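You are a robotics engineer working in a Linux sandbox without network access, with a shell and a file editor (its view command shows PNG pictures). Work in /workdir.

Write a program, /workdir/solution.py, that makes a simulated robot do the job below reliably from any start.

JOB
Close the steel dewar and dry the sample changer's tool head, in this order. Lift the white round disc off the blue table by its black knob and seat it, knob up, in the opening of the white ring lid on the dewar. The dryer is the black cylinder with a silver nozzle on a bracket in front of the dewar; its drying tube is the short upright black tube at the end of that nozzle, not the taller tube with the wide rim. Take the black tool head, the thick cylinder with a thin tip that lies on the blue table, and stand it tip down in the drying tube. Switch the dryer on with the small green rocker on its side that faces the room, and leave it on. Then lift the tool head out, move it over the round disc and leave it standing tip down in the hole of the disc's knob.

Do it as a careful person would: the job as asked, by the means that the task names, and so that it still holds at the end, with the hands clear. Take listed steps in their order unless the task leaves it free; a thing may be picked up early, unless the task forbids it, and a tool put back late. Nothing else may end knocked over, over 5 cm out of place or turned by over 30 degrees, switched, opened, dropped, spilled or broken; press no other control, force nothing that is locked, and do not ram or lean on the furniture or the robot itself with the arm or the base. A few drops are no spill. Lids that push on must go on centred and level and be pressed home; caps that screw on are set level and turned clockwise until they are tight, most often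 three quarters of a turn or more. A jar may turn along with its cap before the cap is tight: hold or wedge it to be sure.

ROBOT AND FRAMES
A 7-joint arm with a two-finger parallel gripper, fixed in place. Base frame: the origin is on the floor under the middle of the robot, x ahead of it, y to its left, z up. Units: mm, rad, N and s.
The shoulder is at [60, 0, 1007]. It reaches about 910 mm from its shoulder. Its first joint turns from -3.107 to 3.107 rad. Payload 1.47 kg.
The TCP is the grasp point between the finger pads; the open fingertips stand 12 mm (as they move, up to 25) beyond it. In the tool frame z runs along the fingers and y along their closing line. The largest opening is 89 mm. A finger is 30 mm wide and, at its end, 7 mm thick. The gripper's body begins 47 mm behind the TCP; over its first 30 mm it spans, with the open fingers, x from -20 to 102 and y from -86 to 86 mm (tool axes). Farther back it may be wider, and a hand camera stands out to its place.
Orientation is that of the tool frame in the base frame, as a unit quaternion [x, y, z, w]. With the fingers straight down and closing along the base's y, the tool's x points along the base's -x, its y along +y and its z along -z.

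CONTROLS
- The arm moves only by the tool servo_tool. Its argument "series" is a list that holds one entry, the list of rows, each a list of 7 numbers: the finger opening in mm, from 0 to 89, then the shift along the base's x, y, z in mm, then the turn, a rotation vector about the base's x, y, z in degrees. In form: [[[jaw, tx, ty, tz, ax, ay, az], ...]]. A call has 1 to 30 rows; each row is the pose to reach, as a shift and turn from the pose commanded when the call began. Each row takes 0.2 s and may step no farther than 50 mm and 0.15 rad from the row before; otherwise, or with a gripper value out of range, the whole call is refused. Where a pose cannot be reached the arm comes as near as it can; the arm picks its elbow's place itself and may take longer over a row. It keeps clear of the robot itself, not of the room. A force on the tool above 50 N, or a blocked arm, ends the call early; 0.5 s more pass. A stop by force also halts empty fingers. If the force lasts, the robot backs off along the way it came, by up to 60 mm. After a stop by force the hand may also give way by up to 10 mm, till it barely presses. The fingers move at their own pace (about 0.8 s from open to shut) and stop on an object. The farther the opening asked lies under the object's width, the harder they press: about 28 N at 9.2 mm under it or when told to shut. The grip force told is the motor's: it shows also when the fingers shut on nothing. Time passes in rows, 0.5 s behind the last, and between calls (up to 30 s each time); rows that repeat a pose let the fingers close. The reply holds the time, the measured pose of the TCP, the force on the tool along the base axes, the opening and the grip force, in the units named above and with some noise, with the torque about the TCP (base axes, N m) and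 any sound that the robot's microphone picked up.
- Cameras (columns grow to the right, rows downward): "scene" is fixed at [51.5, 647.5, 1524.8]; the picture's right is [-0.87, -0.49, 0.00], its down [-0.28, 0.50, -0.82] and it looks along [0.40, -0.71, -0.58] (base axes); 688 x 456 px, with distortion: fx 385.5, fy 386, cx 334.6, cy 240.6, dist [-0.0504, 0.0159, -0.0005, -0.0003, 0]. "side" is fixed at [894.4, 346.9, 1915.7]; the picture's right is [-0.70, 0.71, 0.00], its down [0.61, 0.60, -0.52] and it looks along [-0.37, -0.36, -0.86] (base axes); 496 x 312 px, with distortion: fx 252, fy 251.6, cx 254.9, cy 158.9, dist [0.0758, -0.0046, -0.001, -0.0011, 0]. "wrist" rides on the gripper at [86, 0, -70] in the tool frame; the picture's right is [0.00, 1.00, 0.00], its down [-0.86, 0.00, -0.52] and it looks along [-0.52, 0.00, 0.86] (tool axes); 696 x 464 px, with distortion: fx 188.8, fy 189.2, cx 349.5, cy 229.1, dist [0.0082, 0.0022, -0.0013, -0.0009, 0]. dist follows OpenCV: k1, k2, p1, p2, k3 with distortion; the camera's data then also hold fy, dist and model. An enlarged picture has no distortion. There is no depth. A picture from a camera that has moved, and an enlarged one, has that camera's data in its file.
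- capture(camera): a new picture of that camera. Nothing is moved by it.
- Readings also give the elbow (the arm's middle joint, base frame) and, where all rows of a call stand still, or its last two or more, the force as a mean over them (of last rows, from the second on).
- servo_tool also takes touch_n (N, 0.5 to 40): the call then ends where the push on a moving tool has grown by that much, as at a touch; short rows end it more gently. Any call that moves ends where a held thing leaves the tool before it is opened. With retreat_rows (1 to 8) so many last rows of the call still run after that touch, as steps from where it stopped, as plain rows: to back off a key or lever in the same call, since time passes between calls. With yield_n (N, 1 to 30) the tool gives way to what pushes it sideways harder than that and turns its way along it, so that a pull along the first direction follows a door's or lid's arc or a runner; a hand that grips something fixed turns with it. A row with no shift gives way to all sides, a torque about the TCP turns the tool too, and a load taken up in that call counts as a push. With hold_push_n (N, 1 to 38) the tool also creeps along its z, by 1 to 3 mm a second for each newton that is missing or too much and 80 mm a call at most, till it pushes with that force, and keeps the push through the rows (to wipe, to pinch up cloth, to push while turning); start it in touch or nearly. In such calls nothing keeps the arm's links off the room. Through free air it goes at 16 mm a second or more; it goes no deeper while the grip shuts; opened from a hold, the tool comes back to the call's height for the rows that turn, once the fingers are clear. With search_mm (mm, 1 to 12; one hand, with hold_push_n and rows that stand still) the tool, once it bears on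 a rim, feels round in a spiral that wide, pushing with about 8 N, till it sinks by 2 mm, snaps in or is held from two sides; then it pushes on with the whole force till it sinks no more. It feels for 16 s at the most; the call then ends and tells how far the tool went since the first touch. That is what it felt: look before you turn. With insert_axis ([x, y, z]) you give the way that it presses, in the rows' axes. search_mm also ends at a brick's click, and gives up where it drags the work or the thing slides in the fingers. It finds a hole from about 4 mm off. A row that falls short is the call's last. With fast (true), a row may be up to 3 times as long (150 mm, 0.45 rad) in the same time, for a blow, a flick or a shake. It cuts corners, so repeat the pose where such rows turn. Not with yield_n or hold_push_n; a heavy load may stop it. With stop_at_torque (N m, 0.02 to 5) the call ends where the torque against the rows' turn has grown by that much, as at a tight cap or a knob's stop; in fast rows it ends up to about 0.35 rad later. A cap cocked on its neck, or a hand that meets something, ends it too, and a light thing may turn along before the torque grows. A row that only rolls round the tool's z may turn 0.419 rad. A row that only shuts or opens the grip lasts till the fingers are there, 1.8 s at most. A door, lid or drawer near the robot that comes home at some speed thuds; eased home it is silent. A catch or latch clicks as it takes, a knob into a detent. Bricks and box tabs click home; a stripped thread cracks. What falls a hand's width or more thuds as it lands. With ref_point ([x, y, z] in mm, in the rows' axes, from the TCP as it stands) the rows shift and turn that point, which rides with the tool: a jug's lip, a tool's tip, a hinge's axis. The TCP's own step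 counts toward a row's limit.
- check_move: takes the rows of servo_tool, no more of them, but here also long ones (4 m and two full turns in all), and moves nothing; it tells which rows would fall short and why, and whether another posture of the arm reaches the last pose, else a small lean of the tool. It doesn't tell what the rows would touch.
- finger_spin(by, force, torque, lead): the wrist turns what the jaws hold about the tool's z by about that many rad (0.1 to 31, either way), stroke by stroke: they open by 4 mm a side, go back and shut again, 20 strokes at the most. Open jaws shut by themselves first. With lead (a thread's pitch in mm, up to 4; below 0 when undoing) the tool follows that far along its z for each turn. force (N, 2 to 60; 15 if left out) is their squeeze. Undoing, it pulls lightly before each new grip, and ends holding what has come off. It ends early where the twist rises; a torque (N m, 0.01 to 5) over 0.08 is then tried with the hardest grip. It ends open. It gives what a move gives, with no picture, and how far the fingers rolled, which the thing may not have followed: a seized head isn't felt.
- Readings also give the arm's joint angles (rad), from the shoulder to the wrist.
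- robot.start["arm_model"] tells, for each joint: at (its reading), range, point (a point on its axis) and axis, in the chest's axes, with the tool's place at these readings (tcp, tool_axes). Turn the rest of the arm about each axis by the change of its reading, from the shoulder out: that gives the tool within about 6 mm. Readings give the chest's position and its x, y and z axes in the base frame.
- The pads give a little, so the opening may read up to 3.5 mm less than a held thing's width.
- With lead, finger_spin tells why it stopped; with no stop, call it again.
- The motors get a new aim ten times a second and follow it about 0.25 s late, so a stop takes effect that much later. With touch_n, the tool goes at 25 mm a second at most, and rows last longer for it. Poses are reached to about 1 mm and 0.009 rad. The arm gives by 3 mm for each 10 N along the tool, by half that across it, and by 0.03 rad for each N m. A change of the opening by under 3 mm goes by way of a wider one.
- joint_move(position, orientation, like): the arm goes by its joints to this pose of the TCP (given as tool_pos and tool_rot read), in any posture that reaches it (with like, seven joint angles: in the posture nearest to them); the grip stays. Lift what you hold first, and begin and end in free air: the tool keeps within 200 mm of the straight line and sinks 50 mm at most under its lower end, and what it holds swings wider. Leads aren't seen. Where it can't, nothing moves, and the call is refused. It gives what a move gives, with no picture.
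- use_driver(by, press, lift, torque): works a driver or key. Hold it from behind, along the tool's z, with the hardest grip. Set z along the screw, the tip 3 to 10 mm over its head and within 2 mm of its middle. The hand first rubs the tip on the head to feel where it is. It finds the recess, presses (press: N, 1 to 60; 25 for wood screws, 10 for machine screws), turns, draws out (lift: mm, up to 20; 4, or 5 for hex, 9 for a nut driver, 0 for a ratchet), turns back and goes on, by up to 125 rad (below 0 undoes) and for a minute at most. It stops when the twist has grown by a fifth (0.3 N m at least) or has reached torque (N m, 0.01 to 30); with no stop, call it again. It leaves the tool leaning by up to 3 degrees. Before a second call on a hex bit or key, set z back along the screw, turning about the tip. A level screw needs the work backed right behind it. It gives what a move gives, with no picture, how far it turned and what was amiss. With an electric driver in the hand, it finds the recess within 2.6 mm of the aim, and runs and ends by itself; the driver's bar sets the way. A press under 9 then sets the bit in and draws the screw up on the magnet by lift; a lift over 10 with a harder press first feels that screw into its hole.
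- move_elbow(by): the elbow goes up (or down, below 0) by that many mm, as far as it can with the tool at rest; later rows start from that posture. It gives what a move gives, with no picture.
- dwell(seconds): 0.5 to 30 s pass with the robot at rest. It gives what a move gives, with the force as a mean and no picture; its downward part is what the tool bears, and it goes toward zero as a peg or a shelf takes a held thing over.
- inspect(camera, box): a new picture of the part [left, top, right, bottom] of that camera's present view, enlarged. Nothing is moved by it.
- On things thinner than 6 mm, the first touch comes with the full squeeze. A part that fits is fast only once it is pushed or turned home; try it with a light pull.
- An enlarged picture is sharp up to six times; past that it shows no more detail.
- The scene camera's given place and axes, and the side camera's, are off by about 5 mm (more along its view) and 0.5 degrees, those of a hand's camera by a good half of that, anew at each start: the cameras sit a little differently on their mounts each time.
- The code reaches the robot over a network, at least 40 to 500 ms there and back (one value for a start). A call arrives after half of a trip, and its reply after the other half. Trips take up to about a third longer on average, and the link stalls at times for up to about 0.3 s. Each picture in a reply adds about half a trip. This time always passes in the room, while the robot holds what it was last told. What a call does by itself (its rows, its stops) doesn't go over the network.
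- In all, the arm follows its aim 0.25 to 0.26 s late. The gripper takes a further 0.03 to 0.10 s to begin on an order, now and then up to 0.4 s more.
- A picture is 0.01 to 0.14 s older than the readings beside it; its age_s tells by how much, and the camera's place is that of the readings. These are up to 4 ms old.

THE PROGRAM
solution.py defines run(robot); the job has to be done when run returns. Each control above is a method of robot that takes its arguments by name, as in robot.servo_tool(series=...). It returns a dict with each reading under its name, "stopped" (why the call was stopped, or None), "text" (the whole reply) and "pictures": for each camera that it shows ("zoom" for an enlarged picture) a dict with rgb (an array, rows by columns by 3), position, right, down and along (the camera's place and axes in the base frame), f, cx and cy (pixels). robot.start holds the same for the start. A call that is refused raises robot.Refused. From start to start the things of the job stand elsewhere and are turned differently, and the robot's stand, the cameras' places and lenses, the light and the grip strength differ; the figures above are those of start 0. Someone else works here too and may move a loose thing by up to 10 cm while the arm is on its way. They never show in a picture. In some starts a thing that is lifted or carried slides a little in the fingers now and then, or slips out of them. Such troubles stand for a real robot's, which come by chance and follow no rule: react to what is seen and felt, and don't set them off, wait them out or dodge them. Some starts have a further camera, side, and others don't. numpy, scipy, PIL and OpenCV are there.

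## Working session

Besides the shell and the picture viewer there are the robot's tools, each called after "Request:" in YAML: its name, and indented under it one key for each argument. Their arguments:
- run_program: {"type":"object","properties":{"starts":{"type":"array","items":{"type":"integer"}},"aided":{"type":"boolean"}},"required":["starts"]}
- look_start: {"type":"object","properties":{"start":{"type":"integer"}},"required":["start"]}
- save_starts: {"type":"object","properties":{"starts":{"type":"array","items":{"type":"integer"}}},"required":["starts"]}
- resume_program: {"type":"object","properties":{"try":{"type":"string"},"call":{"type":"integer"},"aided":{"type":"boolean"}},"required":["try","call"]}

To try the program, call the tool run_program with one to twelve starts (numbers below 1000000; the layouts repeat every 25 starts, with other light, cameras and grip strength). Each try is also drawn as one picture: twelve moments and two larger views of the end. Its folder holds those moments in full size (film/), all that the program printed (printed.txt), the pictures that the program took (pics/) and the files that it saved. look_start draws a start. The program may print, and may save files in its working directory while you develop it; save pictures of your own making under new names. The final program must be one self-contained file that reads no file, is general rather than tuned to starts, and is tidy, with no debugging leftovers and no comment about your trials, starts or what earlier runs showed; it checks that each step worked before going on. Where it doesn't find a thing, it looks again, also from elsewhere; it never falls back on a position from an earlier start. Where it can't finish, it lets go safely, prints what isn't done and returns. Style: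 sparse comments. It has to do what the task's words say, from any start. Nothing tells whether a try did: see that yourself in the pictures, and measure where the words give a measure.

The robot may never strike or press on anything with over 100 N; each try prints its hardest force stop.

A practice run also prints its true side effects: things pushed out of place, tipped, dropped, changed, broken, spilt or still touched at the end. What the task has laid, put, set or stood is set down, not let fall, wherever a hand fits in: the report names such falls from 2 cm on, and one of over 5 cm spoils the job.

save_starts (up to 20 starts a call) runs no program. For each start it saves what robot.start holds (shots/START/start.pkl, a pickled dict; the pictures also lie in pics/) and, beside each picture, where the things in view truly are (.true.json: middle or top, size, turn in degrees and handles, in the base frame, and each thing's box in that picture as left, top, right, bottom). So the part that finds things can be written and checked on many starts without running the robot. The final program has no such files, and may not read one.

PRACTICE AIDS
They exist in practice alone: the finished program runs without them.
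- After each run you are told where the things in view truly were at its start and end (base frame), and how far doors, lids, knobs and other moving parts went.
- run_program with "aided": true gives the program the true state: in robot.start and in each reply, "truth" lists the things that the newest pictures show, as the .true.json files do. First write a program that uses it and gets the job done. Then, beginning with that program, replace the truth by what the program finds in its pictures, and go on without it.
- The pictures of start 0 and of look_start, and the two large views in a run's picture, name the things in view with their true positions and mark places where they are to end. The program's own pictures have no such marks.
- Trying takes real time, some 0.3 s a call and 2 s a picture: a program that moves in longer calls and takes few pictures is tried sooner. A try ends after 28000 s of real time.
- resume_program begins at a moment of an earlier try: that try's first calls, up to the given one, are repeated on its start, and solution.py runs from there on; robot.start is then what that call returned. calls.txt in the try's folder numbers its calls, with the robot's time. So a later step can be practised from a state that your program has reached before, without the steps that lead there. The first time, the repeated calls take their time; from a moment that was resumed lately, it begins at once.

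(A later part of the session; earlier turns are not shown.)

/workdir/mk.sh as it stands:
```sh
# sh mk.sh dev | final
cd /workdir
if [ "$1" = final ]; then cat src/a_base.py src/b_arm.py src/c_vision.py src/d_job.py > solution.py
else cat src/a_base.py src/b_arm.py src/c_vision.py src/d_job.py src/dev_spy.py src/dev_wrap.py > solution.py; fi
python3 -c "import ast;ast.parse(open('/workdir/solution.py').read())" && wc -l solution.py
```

```bash
cd /workdir; cat src/d_job.py
```

```text
def lying(place):
    """The tool head on the table: it rests on its thick end and its tip."""
    return Pose(at_height(place, TABLE + 16), aim(0, 83)[:, 2])


class Job:
    def __init__(self, robot):
        self.robot = robot
        self.arm = Arm(robot)
        self.eye = Eye(robot, self.arm)
        self.lid = self.tube = self.knob = self.along_table = None
        self.knob_side = 0  # a second grip on the knob comes from another side
        self.view_offsets = cycle((0, -30, 25))  # and a second look at the held tool head from another place
        self.disc_hints, self.tool_hints = [], []
        self.tool_hole = None  # the hole in which the tool head may be standing
        self.taken_at = None  # the hand's pose when it shut on what it holds

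    def sightings(self, thing, height):
        """Where the first pictures seem to show a thing, the likeliest place first."""
        poses = Pose(grid(at_height(self.arm.model.shoulder, height), 820, thing.step))
        scores = [thing.sketch.match(Picture(data), poses, 0.9 * thing.step)
                  for data in self.robot.start["pictures"].values()]
        return [Pose(poses.origin[score.argmax()]) for score in sorted(scores, key=np.max, reverse=True)]

    def find_lid(self):
        _, rough = self.eye.locate(self.sightings(LID, SEAT), LID)
        self.lid = self.eye.calibrate(Pose(at_height(rough.origin, SEAT))).origin
        self.disc_hints = self.sightings(DISC, TABLE)

    def find_tube(self):
        _, tube = self.eye.locate([Pose(at_height(self.lid + 450 * heading(self.along_table + 150), MOUTH))], TUBE)
        self.eye.face(tube.origin, -20, 40, 240)
        tube = self.eye.measure(TUBE, tube, half=6)
        if tube is None:
            raise Trouble("the drying tube is not where it was first seen")
        self.tube = tube.origin

    def seat_disc(self):
        if not self.arm.holding:
            self.take_disc()
        self.carry_disc()
        self.lay_disc()
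        self.eye.face(self.lid, 0, 30, 250)
        disc = self.eye.measure(DISC, Pose(self.lid))
        if not disc or norm(disc.origin - self.lid) > 7 or disc.origin[2] > SEAT + 1.7 or angle(disc.axis, UP) > 1.2:
            raise Trouble("the disc does not lie in its seat")
        self.knob = at_height(disc.origin, SEAT + KNOB_TOP)

    def find_disc(self):
        while True:
            thing, disc = self.eye.locate(self.disc_hints, DISC, UPTURNED_DISC)
            self.disc_hints.insert(0, Pose(disc.origin))
            if self.along_table is None:
                self.along_table = bearing(disc.origin - self.lid)
            if thing is DISC:
                return disc
            self.turn_disc_over(disc.origin)

    def toward_rim(self, centre):
        """The azimuth in which the hand gets at the rim of a disc on the table without folding the arm too far."""
        distance = norm((centre - self.arm.model.shoulder)[:2])
        return self.arm.radial(centre) - np.interp(distance, [380, 480], [50, 27])

    def turn_disc_over(self, centre):
        """Pinches the rim of the upturned disc, rolls it over above the table and lays it down like a page."""
        arm, azimuth = self.arm, self.toward_rim(centre)
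        beside = at_height(centre, TABLE + 40) - 120 * heading(azimuth)
        arm.go(beside + 90 * UP, aim(azimuth, 52, 90))
        arm.grip(44)
        arm.line(beside, step=8, touch=3)
        arm.feel(41 * heading(azimuth), 4, step=4)
        self.shut()
        arm.move(at_height(arm.pos, TABLE + 170), step=10)
        if not 3 < arm.opening < 12:
            raise Trouble("the fingers missed the rim of the upturned disc")
        centre = at_height(self.lid + 390 * heading(self.along_table), TABLE)
        azimuth = self.toward_rim(centre)
        over = centre - 43 * heading(azimuth)
        for roll in (90, 0, -90):
            arm.travel(over + 170 * UP, aim(azimuth, 52, roll))
        arm.line(over + 100 * UP, step=6, touch=1.5)
        arm.grip(44)
        arm.line(over - 40 * heading(azimuth) + 42 * UP, step=6, touch=6)
        arm.move(arm.pos - 45 * heading(azimuth), step=8)
        arm.move(arm.pos - 60 * arm.rot[:, 2] + 60 * UP)
        arm.grip(OPEN)
        self.disc_hints.insert(0, Pose(centre))

    def disc_grasp(self, disc):
        """Fingertips flat on the disc; beside the dewar, the camera is turned away from it."""
        arm, outward, above = self.arm, disc.origin - self.lid, disc.at(50)
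        azimuth = bearing(outward) if norm(outward) > 200 else arm.radial(above)
        tilt = swing(UP, disc.axis) if angle(disc.axis, UP) > 1.5 else np.eye(3)
        rot = tilt @ aim(azimuth + self.knob_side, 0)
        if not arm.reaches(above, rot):
            rot = arm.leaned(above, tilt @ aim(arm.radial(above), 0))
        return disc.at(DISC_TOP) - fingertip(80) * rot[:, 2], rot

    def take_disc(self):
        """The knob is a cone that holds only at its foot, so the fingertips go down onto the disc."""
        arm = self.arm
        disc = self.find_disc()
        grasp, rot = self.disc_grasp(disc)
        arm.go(arm.within_reach(grasp + 90 * UP, rot), rot)
        arm.grip(80)
        disc = self.eye.measure(DISC, disc)
        if not disc:
            raise Trouble("the disc is no longer where it was")
        grasp, rot = self.disc_grasp(disc)
        arm.move(arm.within_reach(grasp + 45 * UP, rot), rot)
        arm.move(grasp + 28 * UP, step=10)
        touched = arm.feel(-36 * UP, 3, step=3)
        there = self.eye.measure(DISC, disc, half=6)
        if not touched or not there or norm((there.origin - disc.origin)[:2]) > 4 or arm.pos[2] > grasp[2] + 6:
            raise Trouble("the knob is not between the fingers")
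        arm.line(arm.commanded[0] - 2 * UP)
        self.shut()
        self.knob_side = 22 - self.knob_side
        arm.line(arm.pos + 20 * UP, step=4)
        if arm.opening < KNOB_GRIP or arm.weight() < 1.2:
            self.let_go()
            raise Trouble("the knob slid out of the fingers")

    def carry_disc(self):
        """Raises the disc over the table, clear of the dewar, and takes it low over the flange and the lid."""
        arm, level = self.arm, aim(bearing(self.arm.rot[:, 0]), 0)
        way = [self.lid + 48 * UP]
        if arm.pos[2] < SEAT:
            outward = unit(at_height(arm.pos - self.lid, 0))
            way = [self.lid + 345 * outward + 24 * UP, way[0] + 262 * outward, way[0]]
            if (arm.pos - self.lid) @ outward < 340:
                way.insert(0, at_height(way[0], arm.pos[2]))
        self.disc_hints.insert(0, Pose(self.lid))
        for place in way:
            arm.move(place, arm.leaned(place, level), step=20)
        if arm.opening < KNOB_GRIP:
            self.let_go()
            raise Trouble("the knob slid in the fingers")

    def lay_disc(self):
        arm = self.arm
        rot = arm.leaned(self.lid + 30 * UP, aim(bearing(arm.rot[:, 0]), 0))
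        seated = self.lid - (fingertip(arm.opening) + DISC_TOP) * rot[:, 2]
        arm.move(seated + 14 * UP, rot, step=6)
        arm.feel(-22 * UP, 4)
        if arm.holding and arm.pos[2] > seated[2] + 2:
            arm.settle()
        arm.grip(82)
        above = arm.pos + 40 * UP
        arm.move(above, arm.leaned(above, rot), step=10)
        arm.grip(OPEN)

    def shut(self):
        self.arm.grip(SHUT)
        self.taken_at = self.arm.pos, self.arm.rot

    def let_go(self):
        """Lowers whatever is between the fingers until it is borne, and opens."""
        if self.arm.jaw == SHUT and self.arm.opening > 4:
            self.arm.feel(-70 * UP, 3, step=3)
        self.arm.grip(OPEN)

    def stand_tool_in_tube(self):
        self.stand_tool(self.tube)

    def stand_tool_in_knob(self):
        self.stand_tool(self.knob)

    def stand_tool(self, hole):
        if not self.arm.holding:
            tool = None if self.tool_hole is None else self.view_standing_tool(self.tool_hole)
            if tool:
                self.take_standing_tool(tool, self.tool_hole)
            else:
                self.take_lying_tool()
        self.carry_tool(hole)
        self.insert_tool(hole)
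        self.release_tool(hole)
        if not self.eye.standing_tool(hole):
            raise Trouble("the tool head does not stand in the hole")

    def facing_hole(self, hole, tilt=SLANT):
        """The hand at a hole, with the camera underneath and beside the dryer's nozzle."""
        return aim(self.arm.radial(hole) + 20, tilt, 180)

    def stand_back(self, hole):
        """A place from which the camera sees all of the tool head in a hole, clear of the taller tube."""
        rot = self.facing_hole(hole)
        return hole + 110 * UP - 70 * rot[:, 2] + 50 * rot[:, 1], rot

    def view_standing_tool(self, hole):
        self.arm.go(*self.stand_back(hole), CARRY)
        return self.eye.standing_tool(hole)

    def reach_neck(self, tool, rot, short):
        self.arm.move(tool.at(NECK) - 65 * rot[:, 2], rot)
        if self.arm.line(tool.at(NECK) - short * rot[:, 2], step=10, touch=5):
            raise Trouble("the fingers met something on their way to the tool head")

    def lift_tool(self, pos, rot):
        arm = self.arm
        self.shut()
        if not 25 < arm.opening < 33:
            arm.grip(OPEN)
            raise Trouble("the fingers missed the tool head's neck")
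        arm.line(pos, rot, step=6)
        if not 25 < arm.opening < 33 or arm.weight() < 1.8:
            self.let_go()
            raise Trouble("the tool head did not come up with the hand")

    def take_standing_tool(self, tool, hole):
        self.reach_neck(tool, swing(-UP, tool.axis) @ self.facing_hole(hole), 0)
        entered, hovering = (self.tool_in_hole(tool, hole, depth) for depth in (12, -10))
        self.lift_tool(*entered)
        self.arm.move(*hovering, step=8)

    def take_lying_tool(self):
        arm = self.arm
        _, tool = self.eye.locate(self.tool_hints + [lying(self.lid + 600 * heading(self.along_table))], TOOL)
        self.tool_hints = [lying(tool.origin)]
        rot = arm.leaned(tool.at(NECK) + 30 * UP, aim(bearing(tool.axis), 83 - SLANT))
        arm.go(arm.within_reach(tool.at(NECK) - 110 * rot[:, 2], rot), rot)
        tool = self.confirm_tool(tool)
        self.reach_neck(tool, rot, 6)
        self.confirm_tool(tool)
        self.lift_tool(arm.pos + 8 * UP, rot)
        self.roll_tool(tool)

    def roll_tool(self, tool):
        """Low over the table and away from its edge, rolls the hand until the tool head lies on a finger."""
        arm = self.arm
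        spot = at_height(self.lid + 615 * heading(bearing(self.lid - self.tube) + 31), arm.pos[2])
        yaw = wrap(arm.radial(spot) - 10 - bearing(tool.axis))
        first = turn(yaw * UP) @ arm.rot
        twist = turn_vector(aim(arm.radial(spot) + 35, 90, 90) @ first.T)
        arm.move(spot + (6 + abs(yaw) / 3) * UP, turn(0.15 * twist) @ first, step=15)
        if (self.eye.held_tool().at(NECK) - arm.pos) @ arm.rot[:, 2] > 13:
            self.let_go()
            raise Trouble("the tool head slid toward the fingertips")
        for share, height in ((0.35, 18), (0.6, 42), (1, 100)):
            arm.travel(spot + height * UP, turn(share * twist) @ first)

    def confirm_tool(self, before):
        tool = self.eye.measure(TOOL, before, half=9)
        if not tool or norm(tool.at(NECK) - before.at(NECK)) > 6:
            raise Trouble("the tool head is no longer where it was")
        return tool

    def tool_in_hole(self, tool, hole, depth):
        """The hand's pose with the tip this deep in a hole. The deeper it is, the more upright the tool head."""
        arm = self.arm
        slant = angle(tool.axis, arm.rot[:, 2])
        tilt = np.interp(depth, [-10, 12, TIP], np.minimum([91, 87, 40 + slant / 2], slant + np.array([21, 16, 0])))
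        rot = self.facing_hole(hole, tilt)
        pos = hole - 8 * UP + rot @ arm.rot.T @ (arm.pos - tool.at(TIP + 8 - depth))
        return at_height(pos, max(pos[2], hole[2] - 19 - (rot @ CAMERA_CORNER)[2])), rot

    def carry_tool(self, hole):
        """On the way the fingers point a little upward: should the grip give, the collar rests on them."""
        arm, beside = self.arm, next(self.view_offsets) * heading(self.arm.radial(hole) + 90)
        for place in (arm.pos + 15 * UP, at_height(arm.pos, CARRY), at_height(hole, CARRY), hole + 165 * UP + beside):
            rot = self.facing_hole(place, 95)
            arm.travel(arm.within_reach(place, rot), rot)

    def insert_tool(self, hole):
        arm = self.arm
        tool = self.eye.held_tool()
        for depth in (-10, 12):
            arm.line(*self.tool_in_hole(tool, hole, depth), step=8, touch=4)
            tool = self.eye.held_tool()
        if norm(tool.at(TIP - 12) - hole) > 8:
            raise Trouble("the tool head's tip missed the hole")
        pos, rot = self.tool_in_hole(tool, hole, TIP + 6)
        arm.line(pos, rot, step=3, touch=4)
        if arm.pos[2] > pos[2] + 22:
            raise Trouble("the tool head does not go into the hole")

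    def release_tool(self, hole):
        """Ducks out from under the tool head's thick end before backing away."""
        arm, rot = self.arm, self.facing_hole(hole)
        self.tool_hole = hole
        arm.grip(OPEN)
        arm.move(at_height(arm.pos - 17 * rot[:, 2], hole[2] - NECK), rot, step=4)
        if arm.weight() > 1.8:
            arm.grip(SHUT)
            raise Trouble("the tool head hangs on the hand")
        arm.move(arm.pos - 60 * rot[:, 2], step=15)
        arm.move(*self.stand_back(hole))

    def find_rocker(self, rot, tips):
        """Triangulates the green rocker from two places in front of the dryer."""
        guess = at_height(self.tube + 160 * heading(self.along_table + 10), MOUTH - 65)
        back, rays = -heading(bearing(rot[:, 2])), []
        for out, up in ((110, 160), (100, 20), (130, 90), (70, 120)):
            self.arm.go(guess + out * back + up * UP - tips, rot, CLEAR if not rays else TABLE)
            picture = self.eye.zoom(Pose(guess), [0], 90)
            patch = green_patch(picture)
            if patch:
                rays.append((np.eye(3) - np.outer(patch[0], patch[0]), picture.eye))
            if len(rays) == 2:
                rocker = np.linalg.solve(sum(a for a, _ in rays), sum(a @ eye for a, eye in rays))
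                if all(norm(a @ (rocker - eye)) < 4 for a, eye in rays) and norm(rocker - guess) < 90:
                    return rocker
                rays.pop(0)
        raise Trouble("the green rocker is not to be found")

    def switch_on(self):
        """Presses the rocker's upper half, marked I, with the edge of the shut fingers."""
        arm = self.arm
        facing = bearing(self.lid - self.tube) - 58
        rot, inward = aim(facing - 12, 55), heading(facing)
        tips = rot @ [15, 0, fingertip(SHUT)]
        arm.move(arm.within_reach(at_height(arm.pos, CLEAR), arm.rot))
        arm.grip(SHUT)
        rocker = self.find_rocker(rot, tips)
        ready = rocker + 10 * UP - 70 * inward - tips
        arm.move(ready, rot)
        before = green_patch(self.eye.zoom(Pose(rocker), [0], 45))
        arm.move(ready + 54 * inward)
        arm.heard = ""
        arm.feel(24 * inward, 8, step=1.5)
        arm.move(ready)
        after = green_patch(self.eye.zoom(Pose(rocker), [0], 45))
        arm.move(ready - 20 * inward + 200 * UP)
        arm.grip(OPEN)
        if "click" not in arm.heard and not (before and after and after[1] > 1.08 * before[1]):
            raise Trouble("the rocker did not tip over")
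        arm.rest(10)

    def clear_hand(self):
        self.arm.move(self.arm.pos - 60 * heading(bearing(self.arm.rot[:, 2])) + 40 * UP)

    def recover(self):
        """Leaves the hand empty and free, unless it still holds its load."""
        arm = self.arm
        arm.rest(1)
        if not arm.holding:
            self.let_go()
            arm.line(arm.pos - 50 * arm.rot[:, 2], step=10)

    def put_back(self):
        """Sets a held thing down where it was taken up, and lifts the hand."""
        arm = self.arm
        if arm.holding:
            pos, rot = self.taken_at
            arm.go(arm.within_reach(pos + 100 * UP, rot), rot, CARRY)
            arm.move(pos + 60 * UP)
        self.let_go()
        arm.move(arm.pos - 50 * arm.rot[:, 2], step=10)

    def attempt(self, step, tries=6):
        for _ in range(tries):
            try:
                step()
                return True
            except (Trouble, self.robot.Refused) as trouble:
                print(f"{step.__name__.replace('_', ' ')}: {trouble}")
                self.recover()
        return False


def run(robot):
    job = Job(robot)
    steps = [job.find_lid, job.seat_disc, job.find_tube, job.stand_tool_in_tube, job.switch_on,
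             job.stand_tool_in_knob, job.clear_hand]
    for done, step in enumerate(steps):
        if not job.attempt(step):
            job.attempt(job.put_back, tries=1)
            print("Not done:", ", ".join(step.__name__.replace("_", " ") for step in steps[done:]))
            return
    print("The dewar is closed, the dryer is on and the tool head stands in the disc's knob.")
```

```bash
cd /workdir; cat src/dev_spy.py src/dev_wrap.py; echo ------; cat src/exp19.py; echo -----; cat src/exp17.py; echo ----; cat rep.py; echo ----; cat tr.py; echo; cat pick.py; cat montage.py; ls runs | tail -5
```

```text
import pickle as _pickle
_TRACE = []
def trace(*a): _TRACE.append(' '.join(str(x) for x in a))
class Spy:
    def __init__(self, robot):
        self.r = robot; self.Refused = robot.Refused; self.start = dict(robot.start); self.n = 0; self.log = []
        if 'arm_model' not in self.start: self.start.update(ARMSTART)
        self.truth = {t['name']: t for t in robot.start.get('truth', [])}
        self.tag = 'start'; self.last = robot.start
        self._keep('start', {}, robot.start)
    def _keep(self, name, kw, o):
        self.log.append(dict(call=name, tag=self.tag, kw={k: v for k, v in kw.items() if k != 'series'}, out={k: v for k, v in o.items() if k != 'pictures'},
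                             pics={k: {**{a: b for a, b in p.items() if a != 'rgb'}, 'png': cv2.imencode('.jpg', p['rgb'], [1, 98, cv2.IMWRITE_JPEG_SAMPLING_FACTOR, cv2.IMWRITE_JPEG_SAMPLING_FACTOR_444])[1] if SAVE_PICS else None} for k, p in o.get('pictures', {}).items()}, last={k: v for k, v in self.last.items() if k not in ('pictures', 'truth')}))
    def save(self):
        _pickle.dump(self.log, open('log.pkl', 'wb')); open('trace.txt', 'w').write('\n'.join(_TRACE) + '\n')
    def __getattr__(self, name):
        def call(**kw):
            self.n += 1
            try: o = getattr(self.r, name)(**kw)
            except self.r.Refused as e:
                trace('#%d %s REFUSED %s' % (self.n, name, e)); raise
            self.truth.update({t['name']: t for t in o.get('truth', [])})
            if 'tool_pos' in o:
                self.last = o
                extra = [l for l in o['text'].splitlines() if l.startswith(('heard', 'out of'))]
                trace('#%d %s t=%.0f p=%s F=%s o=%s q=%s %s %s' % (self.n, name[:5], o['t'], o['tool_pos'], o['ft_force'], o['opening'], np.round(o['joint angles'], 2).tolist(), (o['stopped'] or '')[:90], extra or ''))
            else:
                trace('#%d %s %s' % (self.n, name, self.tag), *['| %s %s t%s y%s' % (t['name'], t.get('centre'), t.get('tilt'), t.get('yaw')) for t in o.get('truth', []) if t['name'] in ('round disc', 'tool head')])
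            self._keep(name, kw, o)
            return o
        return call
SAVE_PICS = True

import sys as _sys, time as _time, traceback as _tb
def _r(v): return np.round(np.asarray(v, float), 1).tolist()
def _instrument():
    best = Shape.best
    def traced(self, picture, poses, reach, slack):
        pose, q = best(self, picture, poses, reach, slack)
        trace('      BEST %s q=%.2f' % (_sys._getframe(1).f_code.co_name, q), *([] if pose is None else [_r(pose.origin), 'tilt %.1f az %.0f' % (min(angle(pose.axis, UP), angle(pose.axis, -UP)), bearing(pose.axis))]))
        return pose, q
    Shape.best = traced
    def wrap_method(cls, name):
        f = getattr(cls, name)
        def g(self, *a, **k):
            old = self.robot.tag; self.robot.tag = name + ('-' + a[0].name.split()[-1] if a and isinstance(a[0], Thing) else '')
            if name not in ('measure', 'held_tool', 'held_disc', 'standing_tool'): trace('>>', self.robot.tag)
            try:
                out = f(self, *a, **k)
                if name == 'calibrate': trace('      CAL', _r(out.origin), np.round(self.error, 2).tolist(), self.robot.truth.get('ring lid seat', {}).get('top'))
                if name == 'find_rocker': trace('      ROCKER', _r(out), self.robot.truth.get('dryer switch', {}).get('centre'))
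                return out
            except Exception as e:
                if cls is Job and name in ('find_lid', 'find_tube', 'seat_disc', 'stand_tool', 'switch_on', 'clear_hand', 'put_back'): trace('!! %s after call %d: %s' % (name, self.robot.n, e))
                raise
            finally: self.robot.tag = old
        g.__name__ = name
        setattr(cls, name, g)
    for n in ('locate', 'measure', 'calibrate', 'held_tool', 'standing_tool'): wrap_method(Eye, n)
    for n in ('find_lid', 'find_tube', 'seat_disc', 'take_disc', 'carry_disc', 'lay_disc', 'stand_tool', 'take_lying_tool', 'take_standing_tool', 'view_standing_tool', 'roll_tool', 'insert_tool', 'carry_tool', 'release_tool', 'turn_disc_over', 'switch_on', 'find_rocker', 'clear_hand', 'recover', 'put_back'): wrap_method(Job, n)
_instrument()
_run = run
def run(robot):
    robot = Spy(robot)
    try: _run(robot)
    finally: robot.save()
------

def _run(robot):
    job = Job(robot); arm = job.arm; T = robot.truth
    job.find_lid(); lid = job.lid
    rng = np.random.default_rng(int(abs(robot.start['truth'][0]['centre'][0] * 7 + robot.start['truth'][0]['centre'][1])))
    out = unit(at_height(np.array(T['round disc']['centre']) - lid, 0))
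    for v in rng.permutation([170, 190, 215, 240, 260])[:4]:
        if not job.attempt(job.take_disc, 3): print('NOT RECOVERED'); return
        level = aim(bearing(arm.rot[:, 0]), 0)
        P = lambda r: at_height(lid + r * out, 27 + np.interp(r, [262, 345], [1029, 1005]))
        try:
            if arm.pos[2] < 1000 and norm((arm.pos - lid)[:2]) < 335: arm.move(at_height(P(345), arm.pos[2]), step=15)
            if arm.pos[2] > 1000: arm.move(at_height(arm.pos, 1070)); arm.move(at_height(P(345), 1070), arm.leaned(P(345), level))
            arm.move(P(345), arm.leaned(P(345), level))
            p, r = arm.commanded
            rs = np.arange(v + 20 * int((340 - v) / 20), v - 61, -20)
            rows = [[SHUT if x > v else 80, *(P(x) - p), 0, 0, 0] for x in rs]
            arm._note(robot.servo_tool(series=[np.round(rows, 3).tolist()]), (P(rs[-1]), r))
        except Trouble as e: print('early', e)
        arm.grip(OPEN); arm.rest(2); arm.move(arm.pos + 60 * UP, arm.leaned(arm.pos + 60 * UP, arm.rot)); robot.capture(camera='wrist'); robot.capture(camera='scene'); t = T['round disc']; c = np.array(t['centre']) - lid
        port = np.array(T['disc port']['top']) - t['centre']
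        print('released at', v, '-> v %.0f u %.0f z %.0f tilt %d' % (c @ out, c @ np.cross(out, UP), t['centre'][2], angle(port, -UP)))
        job.disc_hints.insert(0, Pose(lid))
    print('seated', job.attempt(job.seat_disc, 3))
-----

SAVE_PICS = True
def _run(robot):
    job = Job(robot); arm = job.arm; eye = job.eye
    job.find_lid()
    job.along_table = bearing(job.disc_hints[0].origin - job.lid)
    job.along_table = 90 + 45 * round((job.along_table - 90) / 45)
    job.tube = at_height(job.lid + turn((job.along_table - 90) * UP) @ [-244, -386, 0], MOUTH)
    job.attempt(job.take_lying_tool)
    def look():
        robot.tag = 'held'
        o = robot.capture(camera='wrist')
        t = {t['name']: t for t in o['truth']}.get('tool head')
        print('(%.0f,%.0f,t%d,o%.0f)' % (*((np.array(t['centre']) - arm.pos) @ arm.rot)[[0, 2]], t['tilt'], arm.opening) if t else '?', end=' ')
        try: p = eye.held_tool(); print('seen', np.round(((p.at(-47) - arm.pos) @ arm.rot)), 'slant %.0f' % angle(p.axis, arm.rot[:, 2]))
        except Trouble as e: print(e)
    p = at_height(arm.pos, 960)
    arm.travel(p, job.facing_hole(p, 95)); look()
    for tilt in (95, 110, 125):
        arm.travel(at_height(p, 1050), job.facing_hole(p, tilt))
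        arm.grip(33); arm.rest(1); arm.grip(SHUT)
        arm.travel(at_height(p, 1050), job.facing_hole(p, 95)); look()
----
import sys,glob,re,pickle,numpy as np
from scipy.spatial.transform import Rotation as R
for run in sorted(sum([glob.glob('runs/'+a+'*') for a in sys.argv[1:]],[])):
    try: T=open(run+'/trace.txt').read()
    except FileNotFoundError: print(run,'no trace'); continue
    L=pickle.load(open(run+'/log.pkl','rb'))
    out=[]
    for e in L:
        if e['tag']=='held_tool' and e['call']=='inspect':
            t={t['name']:t for t in e['out'].get('truth',[])}.get('tool head')
            if t:
                p=np.array(e['last']['tool_pos']);r=R.from_quat(e['last']['tool_rot']).as_matrix()
                c=(np.array(t['centre'])-p)@r; out.append('(%.0f,%.0f)'%(c[0],c[2]))
    q=lambda n: ' '.join(re.findall(r'BEST %s q=(\S+)'%n,T))
    print(run[5:],'ref',T.count('REFUSED'),'oor',T.count('out of reach'),'held',' '.join('%.2f'%max(map(float,q('held_tool').split()[i:i+4])) for i in range(0,len(q('held_tool').split()),4)),'stand',q('standing_tool'),'meas min',min(re.findall(r'BEST measure q=(\S+)',T),default=None),*out)
    for l in re.findall(r'^!!.*',T,re.M): print('     ',l[:150])
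----
import sys,re
# tr.py run [from-pattern [lines]] : compact trace
L=open('runs/'+sys.argv[1]+'/trace.txt').read().splitlines()
if len(sys.argv)>2:
    k=[i for i,l in enumerate(L) if re.search(sys.argv[2],l)]; k=k[0] if k else 0
    L=L[max(0,k-int(sys.argv[4]) if len(sys.argv)>4 else k):k+(int(sys.argv[3]) if len(sys.argv)>3 else 40)]
for l in L:
    l=re.sub(r' q=\[.*?\]','',l).replace('stopped in row','STOP').replace('the force on the tool changed by as much as was asked; the commanded po','touch').replace(', ',' ')
    print(l[:170])

# pick.py RUN N... : the pictures of these traced calls as v/pN.png
import sys,pickle,cv2
L=pickle.load(open('runs/'+sys.argv[1]+'/log.pkl','rb'))
T=[l for l in open('runs/'+sys.argv[1]+'/trace.txt') if l.startswith('#') and 'REFUSED' not in l]
idx={int(l[1:].split()[0]):i+1 for i,l in enumerate(T)}
for n in sys.argv[2:]:
    e=L[idx[int(n)]]
    for k,p in e['pics'].items(): cv2.imwrite('v/p%s.png'%n,cv2.imdecode(p['png'],1)[...,::-1])
import sys,cv2,numpy as np
def montage(files,out,cols=2,scale=1.0):
    ims=[cv2.imread(f) if isinstance(f,str) else f for f in files]
    ims=[cv2.resize(i,None,fx=scale,fy=scale,interpolation=cv2.INTER_AREA if scale<1 else cv2.INTER_CUBIC) for i in ims]
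    h=max(i.shape[0] for i in ims); w=max(i.shape[1] for i in ims)
    rows=(len(ims)+cols-1)//cols
    M=np.zeros((rows*h,cols*w,3),np.uint8)
    for k,i in enumerate(ims):
        M[k//cols*h:k//cols*h+i.shape[0],k%cols*w:k%cols*w+i.shape[1]]=i
    cv2.imwrite(out,M)
if __name__=='__main__':
    montage(sys.argv[4:],sys.argv[1],int(sys.argv[2]),float(sys.argv[3]))
047_start21
048_start14
048_start17
048_start19
049_start13
```

View /workdir/start0/pics/000_scene.png

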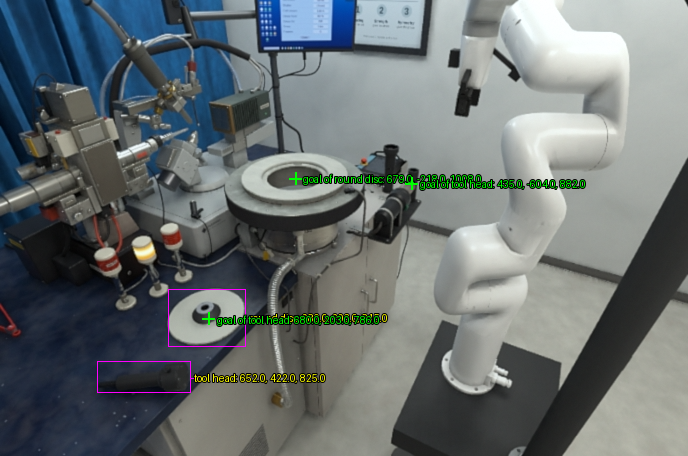

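```bash
cd /workdir; sh mk.sh dev
```

```text
1009 solution.py
```

Request:
run_program:
  starts: [0,3,15,18,6,20]
  aided: true

```text
start 0: the program ran to its end; ended at 335 s after 150 calls; force stops 0; side effects: none; picture: runs/050_start0/film.png
truly, at the start (base frame, mm): round disc middle [680.0, 203.0, 815.0], turned 91.0 degrees; ring lid seat top [679.0, -218.0, 1008.0], turned -90.0 degrees; tool head middle [652.0, 422.0, 825.0], turned -90.0 degrees; drying tube top [435.0, -604.0, 882.0], turned -90.0 degrees; disc port top [680.0, 203.0, 786.0], turned 91.0 degrees
truly, at the end (base frame, mm): round disc middle [681.0, -220.0, 1023.0], turned 92.0 degrees; ring lid seat top [680.0, -219.0, 1008.0], turned -90.0 degrees; tool head middle [658.0, 426.0, 825.0], turned -89.0 degrees; drying tube top [435.0, -604.0, 882.0], turned -90.0 degrees; disc port top [681.0, -220.0, 994.0], turned 92.0 degrees; left shutter lamp middle [902.0, 277.0, 885.0], turned -90.0 degrees; x-ray lamp middle [864.0, 200.0, 885.0], turned -90.0 degrees; right shutter lamp middle [849.0, 123.0, 885.0], turned -90.0 degrees; lamp lead middle [938.0, 219.0, 809.0]; lamp lead middle [916.0, 165.0, 809.0]; lamp lead middle [911.0, 113.0, 809.0]; left mirror knob middle [990.0, 262.0, 1039.0], turned to 0.0 degrees (shut -150.0, open 150.0)
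truly, parts that move: cream cable tag turns from -70 (shut) to 70 (open) degrees: -0 at the start, -0 to -0 on the way, -0 at the end; yellow cable tag turns from -70 (shut) to 70 (open) degrees: 0 at the start, 0 to 0 on the way, 0 at the end; dryer switch turns from 12 (shut) to -12 (open) degrees: 12 at the start, 12 to 12 on the way, 12 at the end; left mirror knob turns from -150 (shut) to 150 (open) degrees: 0 at the start, 0 to 0 on the way, 0 at the end; right mirror knob turns from -150 (shut) to 150 (open) degrees: 40 at the start, 40 to 40 on the way, 40 at the end; goniometer turntable turns from -16 (shut) to 16 (open) degrees: 0 at the start, 0 to 0 on the way, 0 at the end; red stop button slides from 0 (shut) to 5 (open) mm: 0 at the start, 0 to 0 on the way, 0 at the end; scan button slides from 0 (shut) to 3 (open) mm: -0 at the start, -0 to -0 on the way, -0 at the end
stand tool in tube: the tool head is not seen in the fingers
stand tool in tube: the tool head is not seen in the fingers
stand tool in tube: the tool head is not seen in the fingers
stand tool in tube: the tool head is not seen in the fingers
stand tool in tube: the tool head is not seen in the fingers
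stand tool in tube: the tool head is not seen in the fingers
Not done: stand tool in tube, switch on, stand tool in knob, clear hand

start 3: the program ran to its end; ended at 391 s after 181 calls; force stops 0; side effects: none; picture: runs/050_start3/film.png
truly, at the start (base frame, mm): round disc middle [284.0, 557.0, 815.0], turned -121.0 degrees; ring lid seat top [493.0, 326.0, 1008.0], turned -45.0 degrees; tool head middle [21.0, 760.0, 825.0], turned -45.0 degrees; drying tube top [593.0, -119.0, 882.0], turned -45.0 degrees; dryer switch middle [456.0, -36.0, 863.0], turned to 12.0 degrees (shut 12.0, open -12.0); disc port top [284.0, 557.0, 786.0], turned -121.0 degrees; ring lid middle [493.0, 326.0, 1005.0], turned -45.0 degrees
truly, at the end (base frame, mm): round disc middle [493.0, 326.0, 1023.0], turned -117.0 degrees; ring lid seat top [493.0, 326.0, 1008.0], turned -45.0 degrees; tool head middle [491.0, 321.0, 1086.0], turned 68.0 degrees; drying tube top [593.0, -119.0, 882.0], turned -45.0 degrees; dryer switch middle [456.0, -36.0, 863.0], turned to -12.0 degrees (shut 12.0, open -12.0); disc port top [493.0, 326.0, 994.0], turned -117.0 degrees; ring lid middle [493.0, 326.0, 1005.0], turned -45.0 degrees; yellow cable tag middle [374.0, 448.0, 825.0], turned to 0.0 degrees (shut -70.0, open 70.0)
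truly, parts that move: dryer switch turns from 12 (shut) to -12 (open) degrees: 12 at the start, -12 to 12 on the way, -12 at the end; yellow cable tag turns from -70 (shut) to 70 (open) degrees: 0 at the start, 0 to 0 on the way, 0 at the end; right mirror knob turns from -150 (shut) to 150 (open) degrees: 40 at the start, 40 to 40 on the way, 40 at the end; left mirror knob turns from -150 (shut) to 150 (open) degrees: 0 at the start, 0 to 0 on the way, 0 at the end; cream cable tag turns from -70 (shut) to 70 (open) degrees: -0 at the start, -0 to -0 on the way, -0 at the end; goniometer turntable turns from -16 (shut) to 16 (open) degrees: 0 at the start, 0 to 0 on the way, 0 at the end; red stop button slides from 0 (shut) to 5 (open) mm: 0 at the start, 0 to 0 on the way, 0 at the end; scan button slides from 0 (shut) to 3 (open) mm: -0 at the start, -0 to -0 on the way, -0 at the end
seat disc: the knob slid out of the fingers
seat disc: a move was stopped: stopped in row 8: the held thing left the tool; the commanded pose is now the measured one
The dewar is closed, the dryer is on and the tool head stands in the disc's knob.

start 15: the program ran to its end; ended at 308 s after 130 calls; force stops 0; side effects: none; picture: runs/050_start15/film.png
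truly, at the start (base frame, mm): round disc middle [219.0, 515.0, 815.0], turned -140.0 degrees; ring lid seat top [493.0, 255.0, 1008.0], turned -45.0 degrees; tool head middle [21.0, 689.0, 825.0], turned -45.0 degrees; drying tube top [593.0, -190.0, 882.0], turned -45.0 degrees; dryer switch middle [456.0, -106.0, 863.0], turned to 12.0 degrees (shut 12.0, open -12.0); disc port top [219.0, 515.0, 786.0], turned -140.0 degrees; ring lid middle [493.0, 255.0, 1005.0], turned -45.0 degrees
truly, at the end (base frame, mm): round disc middle [493.0, 255.0, 1023.0], turned -140.0 degrees; ring lid seat top [493.0, 255.0, 1008.0], turned -45.0 degrees; tool head middle [490.0, 250.0, 1086.0], turned 62.0 degrees; drying tube top [593.0, -190.0, 882.0], turned -45.0 degrees; dryer switch middle [456.0, -106.0, 863.0], turned to -12.0 degrees (shut 12.0, open -12.0); disc port top [493.0, 255.0, 994.0], turned -140.0 degrees; ring lid middle [493.0, 255.0, 1005.0], turned -45.0 degrees; blue sample puck middle [565.0, 234.0, 862.0], turned -45.0 degrees
truly, parts that move: dryer switch turns from 12 (shut) to -12 (open) degrees: 12 at the start, -12 to 12 on the way, -12 at the end; cream cable tag turns from -70 (shut) to 70 (open) degrees: -0 at the start, -0 to -0 on the way, -0 at the end; yellow cable tag turns from -70 (shut) to 70 (open) degrees: 0 at the start, 0 to 0 on the way, 0 at the end; right mirror knob turns from -150 (shut) to 150 (open) degrees: 40 at the start, 40 to 40 on the way, 40 at the end; left mirror knob turns from -150 (shut) to 150 (open) degrees: 0 at the start, 0 to 0 on the way, 0 at the end; goniometer turntable turns from -16 (shut) to 16 (open) degrees: 0 at the start, 0 to 0 on the way, 0 at the end; red stop button slides from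 0 (shut) to 5 (open) mm: 0 at the start, 0 to 0 on the way, 0 at the end; scan button slides from 0 (shut) to 3 (open) mm: -0 at the start, -0 to -0 on the way, -0 at the end
The dewar is closed, the dryer is on and the tool head stands in the disc's knob.

start 18: the program ran to its end; ended at 341 s after 143 calls; force stops 0; side effects: none; picture: runs/050_start18/film.png
truly, at the start (base frame, mm): round disc middle [225.0, 636.0, 815.0], turned -118.0 degrees; ring lid seat top [528.0, 362.0, 1008.0], turned -45.0 degrees; tool head middle [56.0, 795.0, 825.0], turned -45.0 degrees; drying tube top [628.0, -84.0, 882.0], turned -45.0 degrees; disc port top [225.0, 636.0, 786.0], turned -118.0 degrees; ring lid middle [528.0, 362.0, 1005.0], turned -45.0 degrees
truly, at the end (base frame, mm): round disc middle [525.0, 363.0, 1023.0], turned -119.0 degrees; ring lid seat top [526.0, 363.0, 1008.0], turned -44.0 degrees; tool head middle [523.0, 357.0, 1086.0], turned 70.0 degrees; drying tube top [628.0, -84.0, 882.0], turned -45.0 degrees; disc port top [525.0, 363.0, 994.0], turned -119.0 degrees; ring lid middle [526.0, 363.0, 1005.0], turned -44.0 degrees
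truly, parts that move: dryer switch turns from 12 (shut) to -12 (open) degrees: 12 at the start, -12 to 12 on the way, -12 at the end; right mirror knob turns from -150 (shut) to 150 (open) degrees: 40 at the start, 40 to 40 on the way, 40 at the end; left mirror knob turns from -150 (shut) to 150 (open) degrees: 0 at the start, 0 to 0 on the way, 0 at the end; cream cable tag turns from -70 (shut) to 70 (open) degrees: -0 at the start, -0 to -0 on the way, -0 at the end; yellow cable tag turns from -70 (shut) to 70 (open) degrees: 0 at the start, 0 to 0 on the way, 0 at the end; goniometer turntable turns from -16 (shut) to 16 (open) degrees: 0 at the start, 0 to 0 on the way, 0 at the end; red stop button slides from 0 (shut) to 5 (open) mm: 0 at the start, 0 to 0 on the way, 0 at the end; scan button slides from 0 (shut) to 3 (open) mm: -0 at the start, -0 to -0 on the way, -0 at the end
stand tool in tube: the tool head is not seen in the fingers
The dewar is closed, the dryer is on and the tool head stands in the disc's knob.

start 6: the program ran to its end; ended at 256 s after 128 calls; force stops 0; side effects: none; picture: runs/050_start6/film.png
truly, at the start (base frame, mm): round disc middle [284.0, 627.0, 815.0], turned -123.0 degrees; ring lid seat top [563.0, 326.0, 1008.0], turned -45.0 degrees; tool head middle [91.0, 760.0, 825.0], turned -45.0 degrees; drying tube top [664.0, -119.0, 882.0], turned -45.0 degrees; disc port top [284.0, 627.0, 786.0], turned -123.0 degrees; ring lid middle [563.0, 326.0, 1005.0], turned -45.0 degrees
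truly, at the end (base frame, mm): round disc middle [564.0, 327.0, 1023.0], turned -127.0 degrees; ring lid seat top [563.0, 326.0, 1008.0], turned -45.0 degrees; tool head middle [562.0, 325.0, 1086.0], turned 67.0 degrees; drying tube top [664.0, -119.0, 882.0], turned -45.0 degrees; disc port top [564.0, 327.0, 994.0], turned -127.0 degrees; ring lid middle [563.0, 326.0, 1005.0], turned -45.0 degrees; blue sample puck middle [636.0, 305.0, 862.0], turned -45.0 degrees
truly, parts that move: dryer switch turns from 12 (shut) to -12 (open) degrees: 12 at the start, -12 to 12 on the way, -12 at the end; left mirror knob turns from -150 (shut) to 150 (open) degrees: 0 at the start, 0 to 0 on the way, 0 at the end; right mirror knob turns from -150 (shut) to 150 (open) degrees: 40 at the start, 40 to 40 on the way, 40 at the end; cream cable tag turns from -70 (shut) to 70 (open) degrees: -0 at the start, -0 to -0 on the way, -0 at the end; yellow cable tag turns from -70 (shut) to 70 (open) degrees: 0 at the start, 0 to 0 on the way, 0 at the end; goniometer turntable turns from -16 (shut) to 16 (open) degrees: 0 at the start, 0 to 0 on the way, 0 at the end; red stop button slides from 0 (shut) to 5 (open) mm: 0 at the start, 0 to 0 on the way, 0 at the end; scan button slides from 0 (shut) to 3 (open) mm: -0 at the start, -0 to -0 on the way, -0 at the end
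The dewar is closed, the dryer is on and the tool head stands in the disc's knob.

start 20: the program ran to its end; ended at 328 s after 129 calls; force stops 0; side effects: none; picture: runs/050_start20/film.png
truly, at the start (base frame, mm): round disc middle [395.0, 528.0, 815.0], turned -51.0 degrees; ring lid seat top [599.0, 291.0, 1008.0], turned -45.0 degrees; tool head middle [127.0, 725.0, 825.0], turned -45.0 degrees; drying tube top [699.0, -154.0, 882.0], turned -45.0 degrees; disc port top [395.0, 528.0, 786.0], turned -51.0 degrees; ring lid middle [599.0, 291.0, 1005.0], turned -45.0 degrees
truly, at the end (base frame, mm): round disc middle [598.0, 289.0, 1023.0], turned -51.0 degrees; ring lid seat top [597.0, 289.0, 1008.0], turned -44.0 degrees; tool head middle [597.0, 286.0, 1086.0], turned 60.0 degrees; drying tube top [699.0, -154.0, 882.0], turned -45.0 degrees; disc port top [598.0, 289.0, 994.0], turned -51.0 degrees; ring lid middle [597.0, 289.0, 1005.0], turned -44.0 degrees; blue sample puck middle [671.0, 270.0, 862.0], turned -45.0 degrees; yellow cable tag middle [480.0, 413.0, 825.0], turned to 0.0 degrees (shut -70.0, open 70.0)
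truly, parts that move: yellow cable tag turns from -70 (shut) to 70 (open) degrees: 0 at the start, 0 to 0 on the way, 0 at the end; dryer switch turns from 12 (shut) to -12 (open) degrees: 12 at the start, -12 to 12 on the way, -12 at the end; right mirror knob turns from -150 (shut) to 150 (open) degrees: 40 at the start, 40 to 40 on the way, 40 at the end; left mirror knob turns from -150 (shut) to 150 (open) degrees: 0 at the start, 0 to 0 on the way, 0 at the end; cream cable tag turns from -70 (shut) to 70 (open) degrees: -0 at the start, -0 to -0 on the way, -0 at the end; goniometer turntable turns from -16 (shut) to 16 (open) degrees: 0 at the start, 0 to 0 on the way, 0 at the end; red stop button slides from 0 (shut) to 5 (open) mm: 0 at the start, 0 to 0 on the way, 0 at the end; scan button slides from 0 (shut) to 3 (open) mm: -0 at the start, -0 to -0 on the way, -0 at the end
The dewar is closed, the dryer is on and the tool head stands in the disc's knob.
```

```bash
cd /workdir; python3 rep.py 050; python3 tr.py 050_start0 roll_tool 45 8
```

```text
050_start0 ref 0 oor 0 held 0.98 0.95 0.81 0.69 0.95 0.84 0.66 0.88 0.88 0.60 0.90 0.91 0.64 0.93 0.90 0.60 0.90 0.86 0.67 stand  meas min 0.70 (19,10) (19,10) (20,10) (19,10) (20,9) (20,9) (19,9) (19,8) (19,8) (20,8) (20,8) (19,8) (20,8) (20,7) (20,7) (19,7) (20,8) (20,7) (19,8)
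      !! stand_tool after call 76: the tool head is not seen in the fingers
      !! stand_tool after call 89: the tool head is not seen in the fingers
      !! stand_tool after call 102: the tool head is not seen in the fingers
      !! stand_tool after call 115: the tool head is not seen in the fingers
      !! stand_tool after call 128: the tool head is not seen in the fingers
      !! stand_tool after call 141: the tool head is not seen in the fingers
050_start15 ref 0 oor 0 held 0.98 1.00 1.00 0.76 0.91 0.97 0.72 stand 0.84 0.84 0.77 meas min 0.68 (19,10) (27,6) (27,6) (27,6) (22,5) (23,5) (22,5)
050_start18 ref 0 oor 0 held 0.98 0.95 0.91 0.66 0.95 0.93 0.72 0.86 0.93 0.88 stand 0.83 0.88 0.67 meas min 0.71 (19,12) (18,12) (19,12) (19,12) (18,11) (18,11) (19,11) (20,2) (20,3) (20,3)
      !! stand_tool after call 77: the tool head is not seen in the fingers
050_start20 ref 0 oor 0 held 0.98 0.97 0.97 0.72 0.95 0.91 0.72 stand 0.91 0.88 0.78 meas min 0.73 (20,10) (20,10) (20,10) (20,9) (19,2) (19,3) (19,3)
050_start3 ref 0 oor 0 held 0.93 0.97 0.93 0.71 0.84 0.91 0.76 stand 0.86 0.83 0.70 meas min 0.00 (20,11) (19,12) (19,11) (19,12) (19,1) (23,2) (23,2)
      !! seat_disc after call 28: the knob slid out of the fingers
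      !! seat_disc after call 49: a move was stopped: stopped in row 8: the held thing left the tool; the commanded pose is now the measured one
050_start6 ref 0 oor 0 held 0.98 0.95 1.00 0.95 0.95 0.91 0.74 stand 0.89 0.84 0.75 meas min 0.70 (19,10) (31,-20) (31,-21) (31,-20) (20,1) (20,1) (20,1)
      BEST measure q=0.86 [692.2 446.4 815.8] tilt 82.8 az 32
#52 servo t=128 p=[623.3 403.1 886.3] F=[-0.9 1.2 0.2] o=88.5  
#53 servo t=131 p=[634.4 410.6 830.3] F=[0.1 -0.7 -0.5] o=88.5  
#54 inspect measure-head | round disc [681.0 -220.0 1023.0] t0 y92.0 | tool head [652.0 422.0 825.0] t83 y-90.0
      BEST measure q=0.74 [692.2 446.4 815.8] tilt 82.7 az 32
#55 servo t=133 p=[634.4 410.5 830.0] F=[0.6 0.9 -0.1] o=29.2  
#56 servo t=134 p=[634.1 410.5 838.3] F=[0.0 0.0 -3.1] o=29.2  
#57 dwell t=136 p=[634.2 410.6 838.4] F=[-0.4 -1.0 -2.9] o=29.2  
>> roll_tool
#58 servo t=138 p=[693.9 397.1 846.0] F=[0.7 1.0 -4.2] o=29.2  
#59 dwell t=139 p=[694.3 397.2 846.1] F=[-0.2 0.3 -4.6] o=29.2  
#60 inspect held_tool | round disc [681.0 -220.0 1023.0] t0 y92.0 | tool head [714.0 406.0 842.0] t86 y172.0
      BEST held_tool q=0.98 [758.5 421.7 835.9] tilt 86.3 az 20
      BEST held_tool q=0.98 [758.5 421.7 835.9] tilt 86.3 az 20
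      BEST held_tool q=0.98 [758.5 421.7 835.9] tilt 86.4 az 20
      BEST held_tool q=0.98 [758.5 421.7 835.8] tilt 86.3 az 20
#61 joint t=143 p=[693.1 396.6 856.4] F=[1.1 -0.1 -4.6] o=29.2  
#62 joint t=146 p=[693.3 396.7 880.2] F=[-0.8 0.6 -4.6] o=29.2  
#63 joint t=148 p=[693.1 396.3 938.5] F=[0.3 -0.3 -4.9] o=29.2  
>> carry_tool
#64 joint t=152 p=[692.9 395.3 952.9] F=[-0.2 -0.8 -4.7] o=29.2  
#65 joint t=156 p=[693.4 397.1 1199.2] F=[-0.7 -0.6 -4.1] o=29.2  
#66 joint t=160 p=[771.3 -161.6 1200.7] F=[0.2 -0.9 -3.7] o=29.2  
#67 joint t=162 p=[432.9 -601.5 1199.9] F=[0.2 -0.2 -3.9] o=29.2  
#68 joint t=165 p=[433.8 -604.2 1092.7] F=[-0.5 0.3 -4.1] o=29.2  
>> insert_tool
#69 dwell t=166 p=[434.1 -603.9 1093.0] F=[0.5 -0.1 -4.4] o=29.2  
#70 inspect held_tool | round disc [681.0 -220.0 1023.0] t0 y92.0 | tool head [443.0 -612.0 1075.0] t25 y-26.0
      BEST held_tool q=0.95 [460.8 -624.1 1033.2] tilt 25.8 az -38
      BEST held_tool q=0.95 [460.8 -624.1 1033.2] tilt 25.8 az -38
      BEST held_tool q=0.95 [460.8 -624.1 1033.1] tilt 25.8 az -38
      BEST held_tool q=0.95 [460.9 -624.1 1033.2] tilt 25.8 az -38
#71 servo t=172 p=[394.9 -573.6 1039.7] F=[-0.2 -0.8 -3.8] o=29.2  
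#72 dwell t=174 p=[394.9 -573.6 1039.7] F=[0.0 -0.2 -3.4] o=29.2  
#73 inspect held_tool | round disc [681.0 -220.0 1023.0] t0 y92.0 | tool head [402.0 -581.0 1020.0] t20 y-26.0
      BEST held_tool q=0.81 [415.2 -589.6 977.0] tilt 23.4 az -38
      BEST held_tool q=0.81 [415.2 -589.6 977.0] tilt 23.4 az -38
      BEST held_tool q=0.81 [415.3 -589.7 977.0] tilt 23.3 az -38
      BEST held_tool q=0.79 [415.7 -590.0 977.1] tilt 23.0 az -38
#74 servo t=177 p=[413.4 -586.5 1024.3] F=[-0.3 -0.2 -4.3] o=29.2  
#75 dwell t=178 p=[412.9 -586.4 1024.1] F=[0.4 0.7 -4.9] o=29.2  
#76 inspect held_tool | round disc [681.0 -220.0 1023.0] t0 y92.0 | tool head [418.0 -592.0 1004.0] t13 y-27.0
      BEST held_tool q=0.57 [425.1 -596.2 962.5] tilt 35.3 az -36
      BEST held_tool q=0.57 [425.0 -596.0 962.5] tilt 35.4 az -36
      BEST held_tool q=0.57 [430.8 -599.8 962.4] tilt 32.7 az -37
      BEST held_tool q=0.69 [428.1 -597.8 957.7] tilt 7.9 az -40
!! stand_tool after call 76: the tool head is not seen in the fingers
>> recover
#77 dwell t=183 p=[412.9 -586.4 1024.1] F=[0.6 0.1 -5.3] o=29.2  
>> stand_tool
>> carry_tool
#78 joint t=185 p=[413.0 -586.5 1039.2] F=[-0.5 0.3 -4.3] o=29.2  
#79 joint t=188 p=[413.5 -586.2 1200.2] F=[0.6 1.1 -4.5] o=29.2  
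```

```bash
cd /workdir; python3 pick.py 050_start0 70 73 76 89; python3 montage.py v/m.png 4 0.6 v/p70.png v/p73.png v/p76.png v/p89.png
```

```text
(no output)
```

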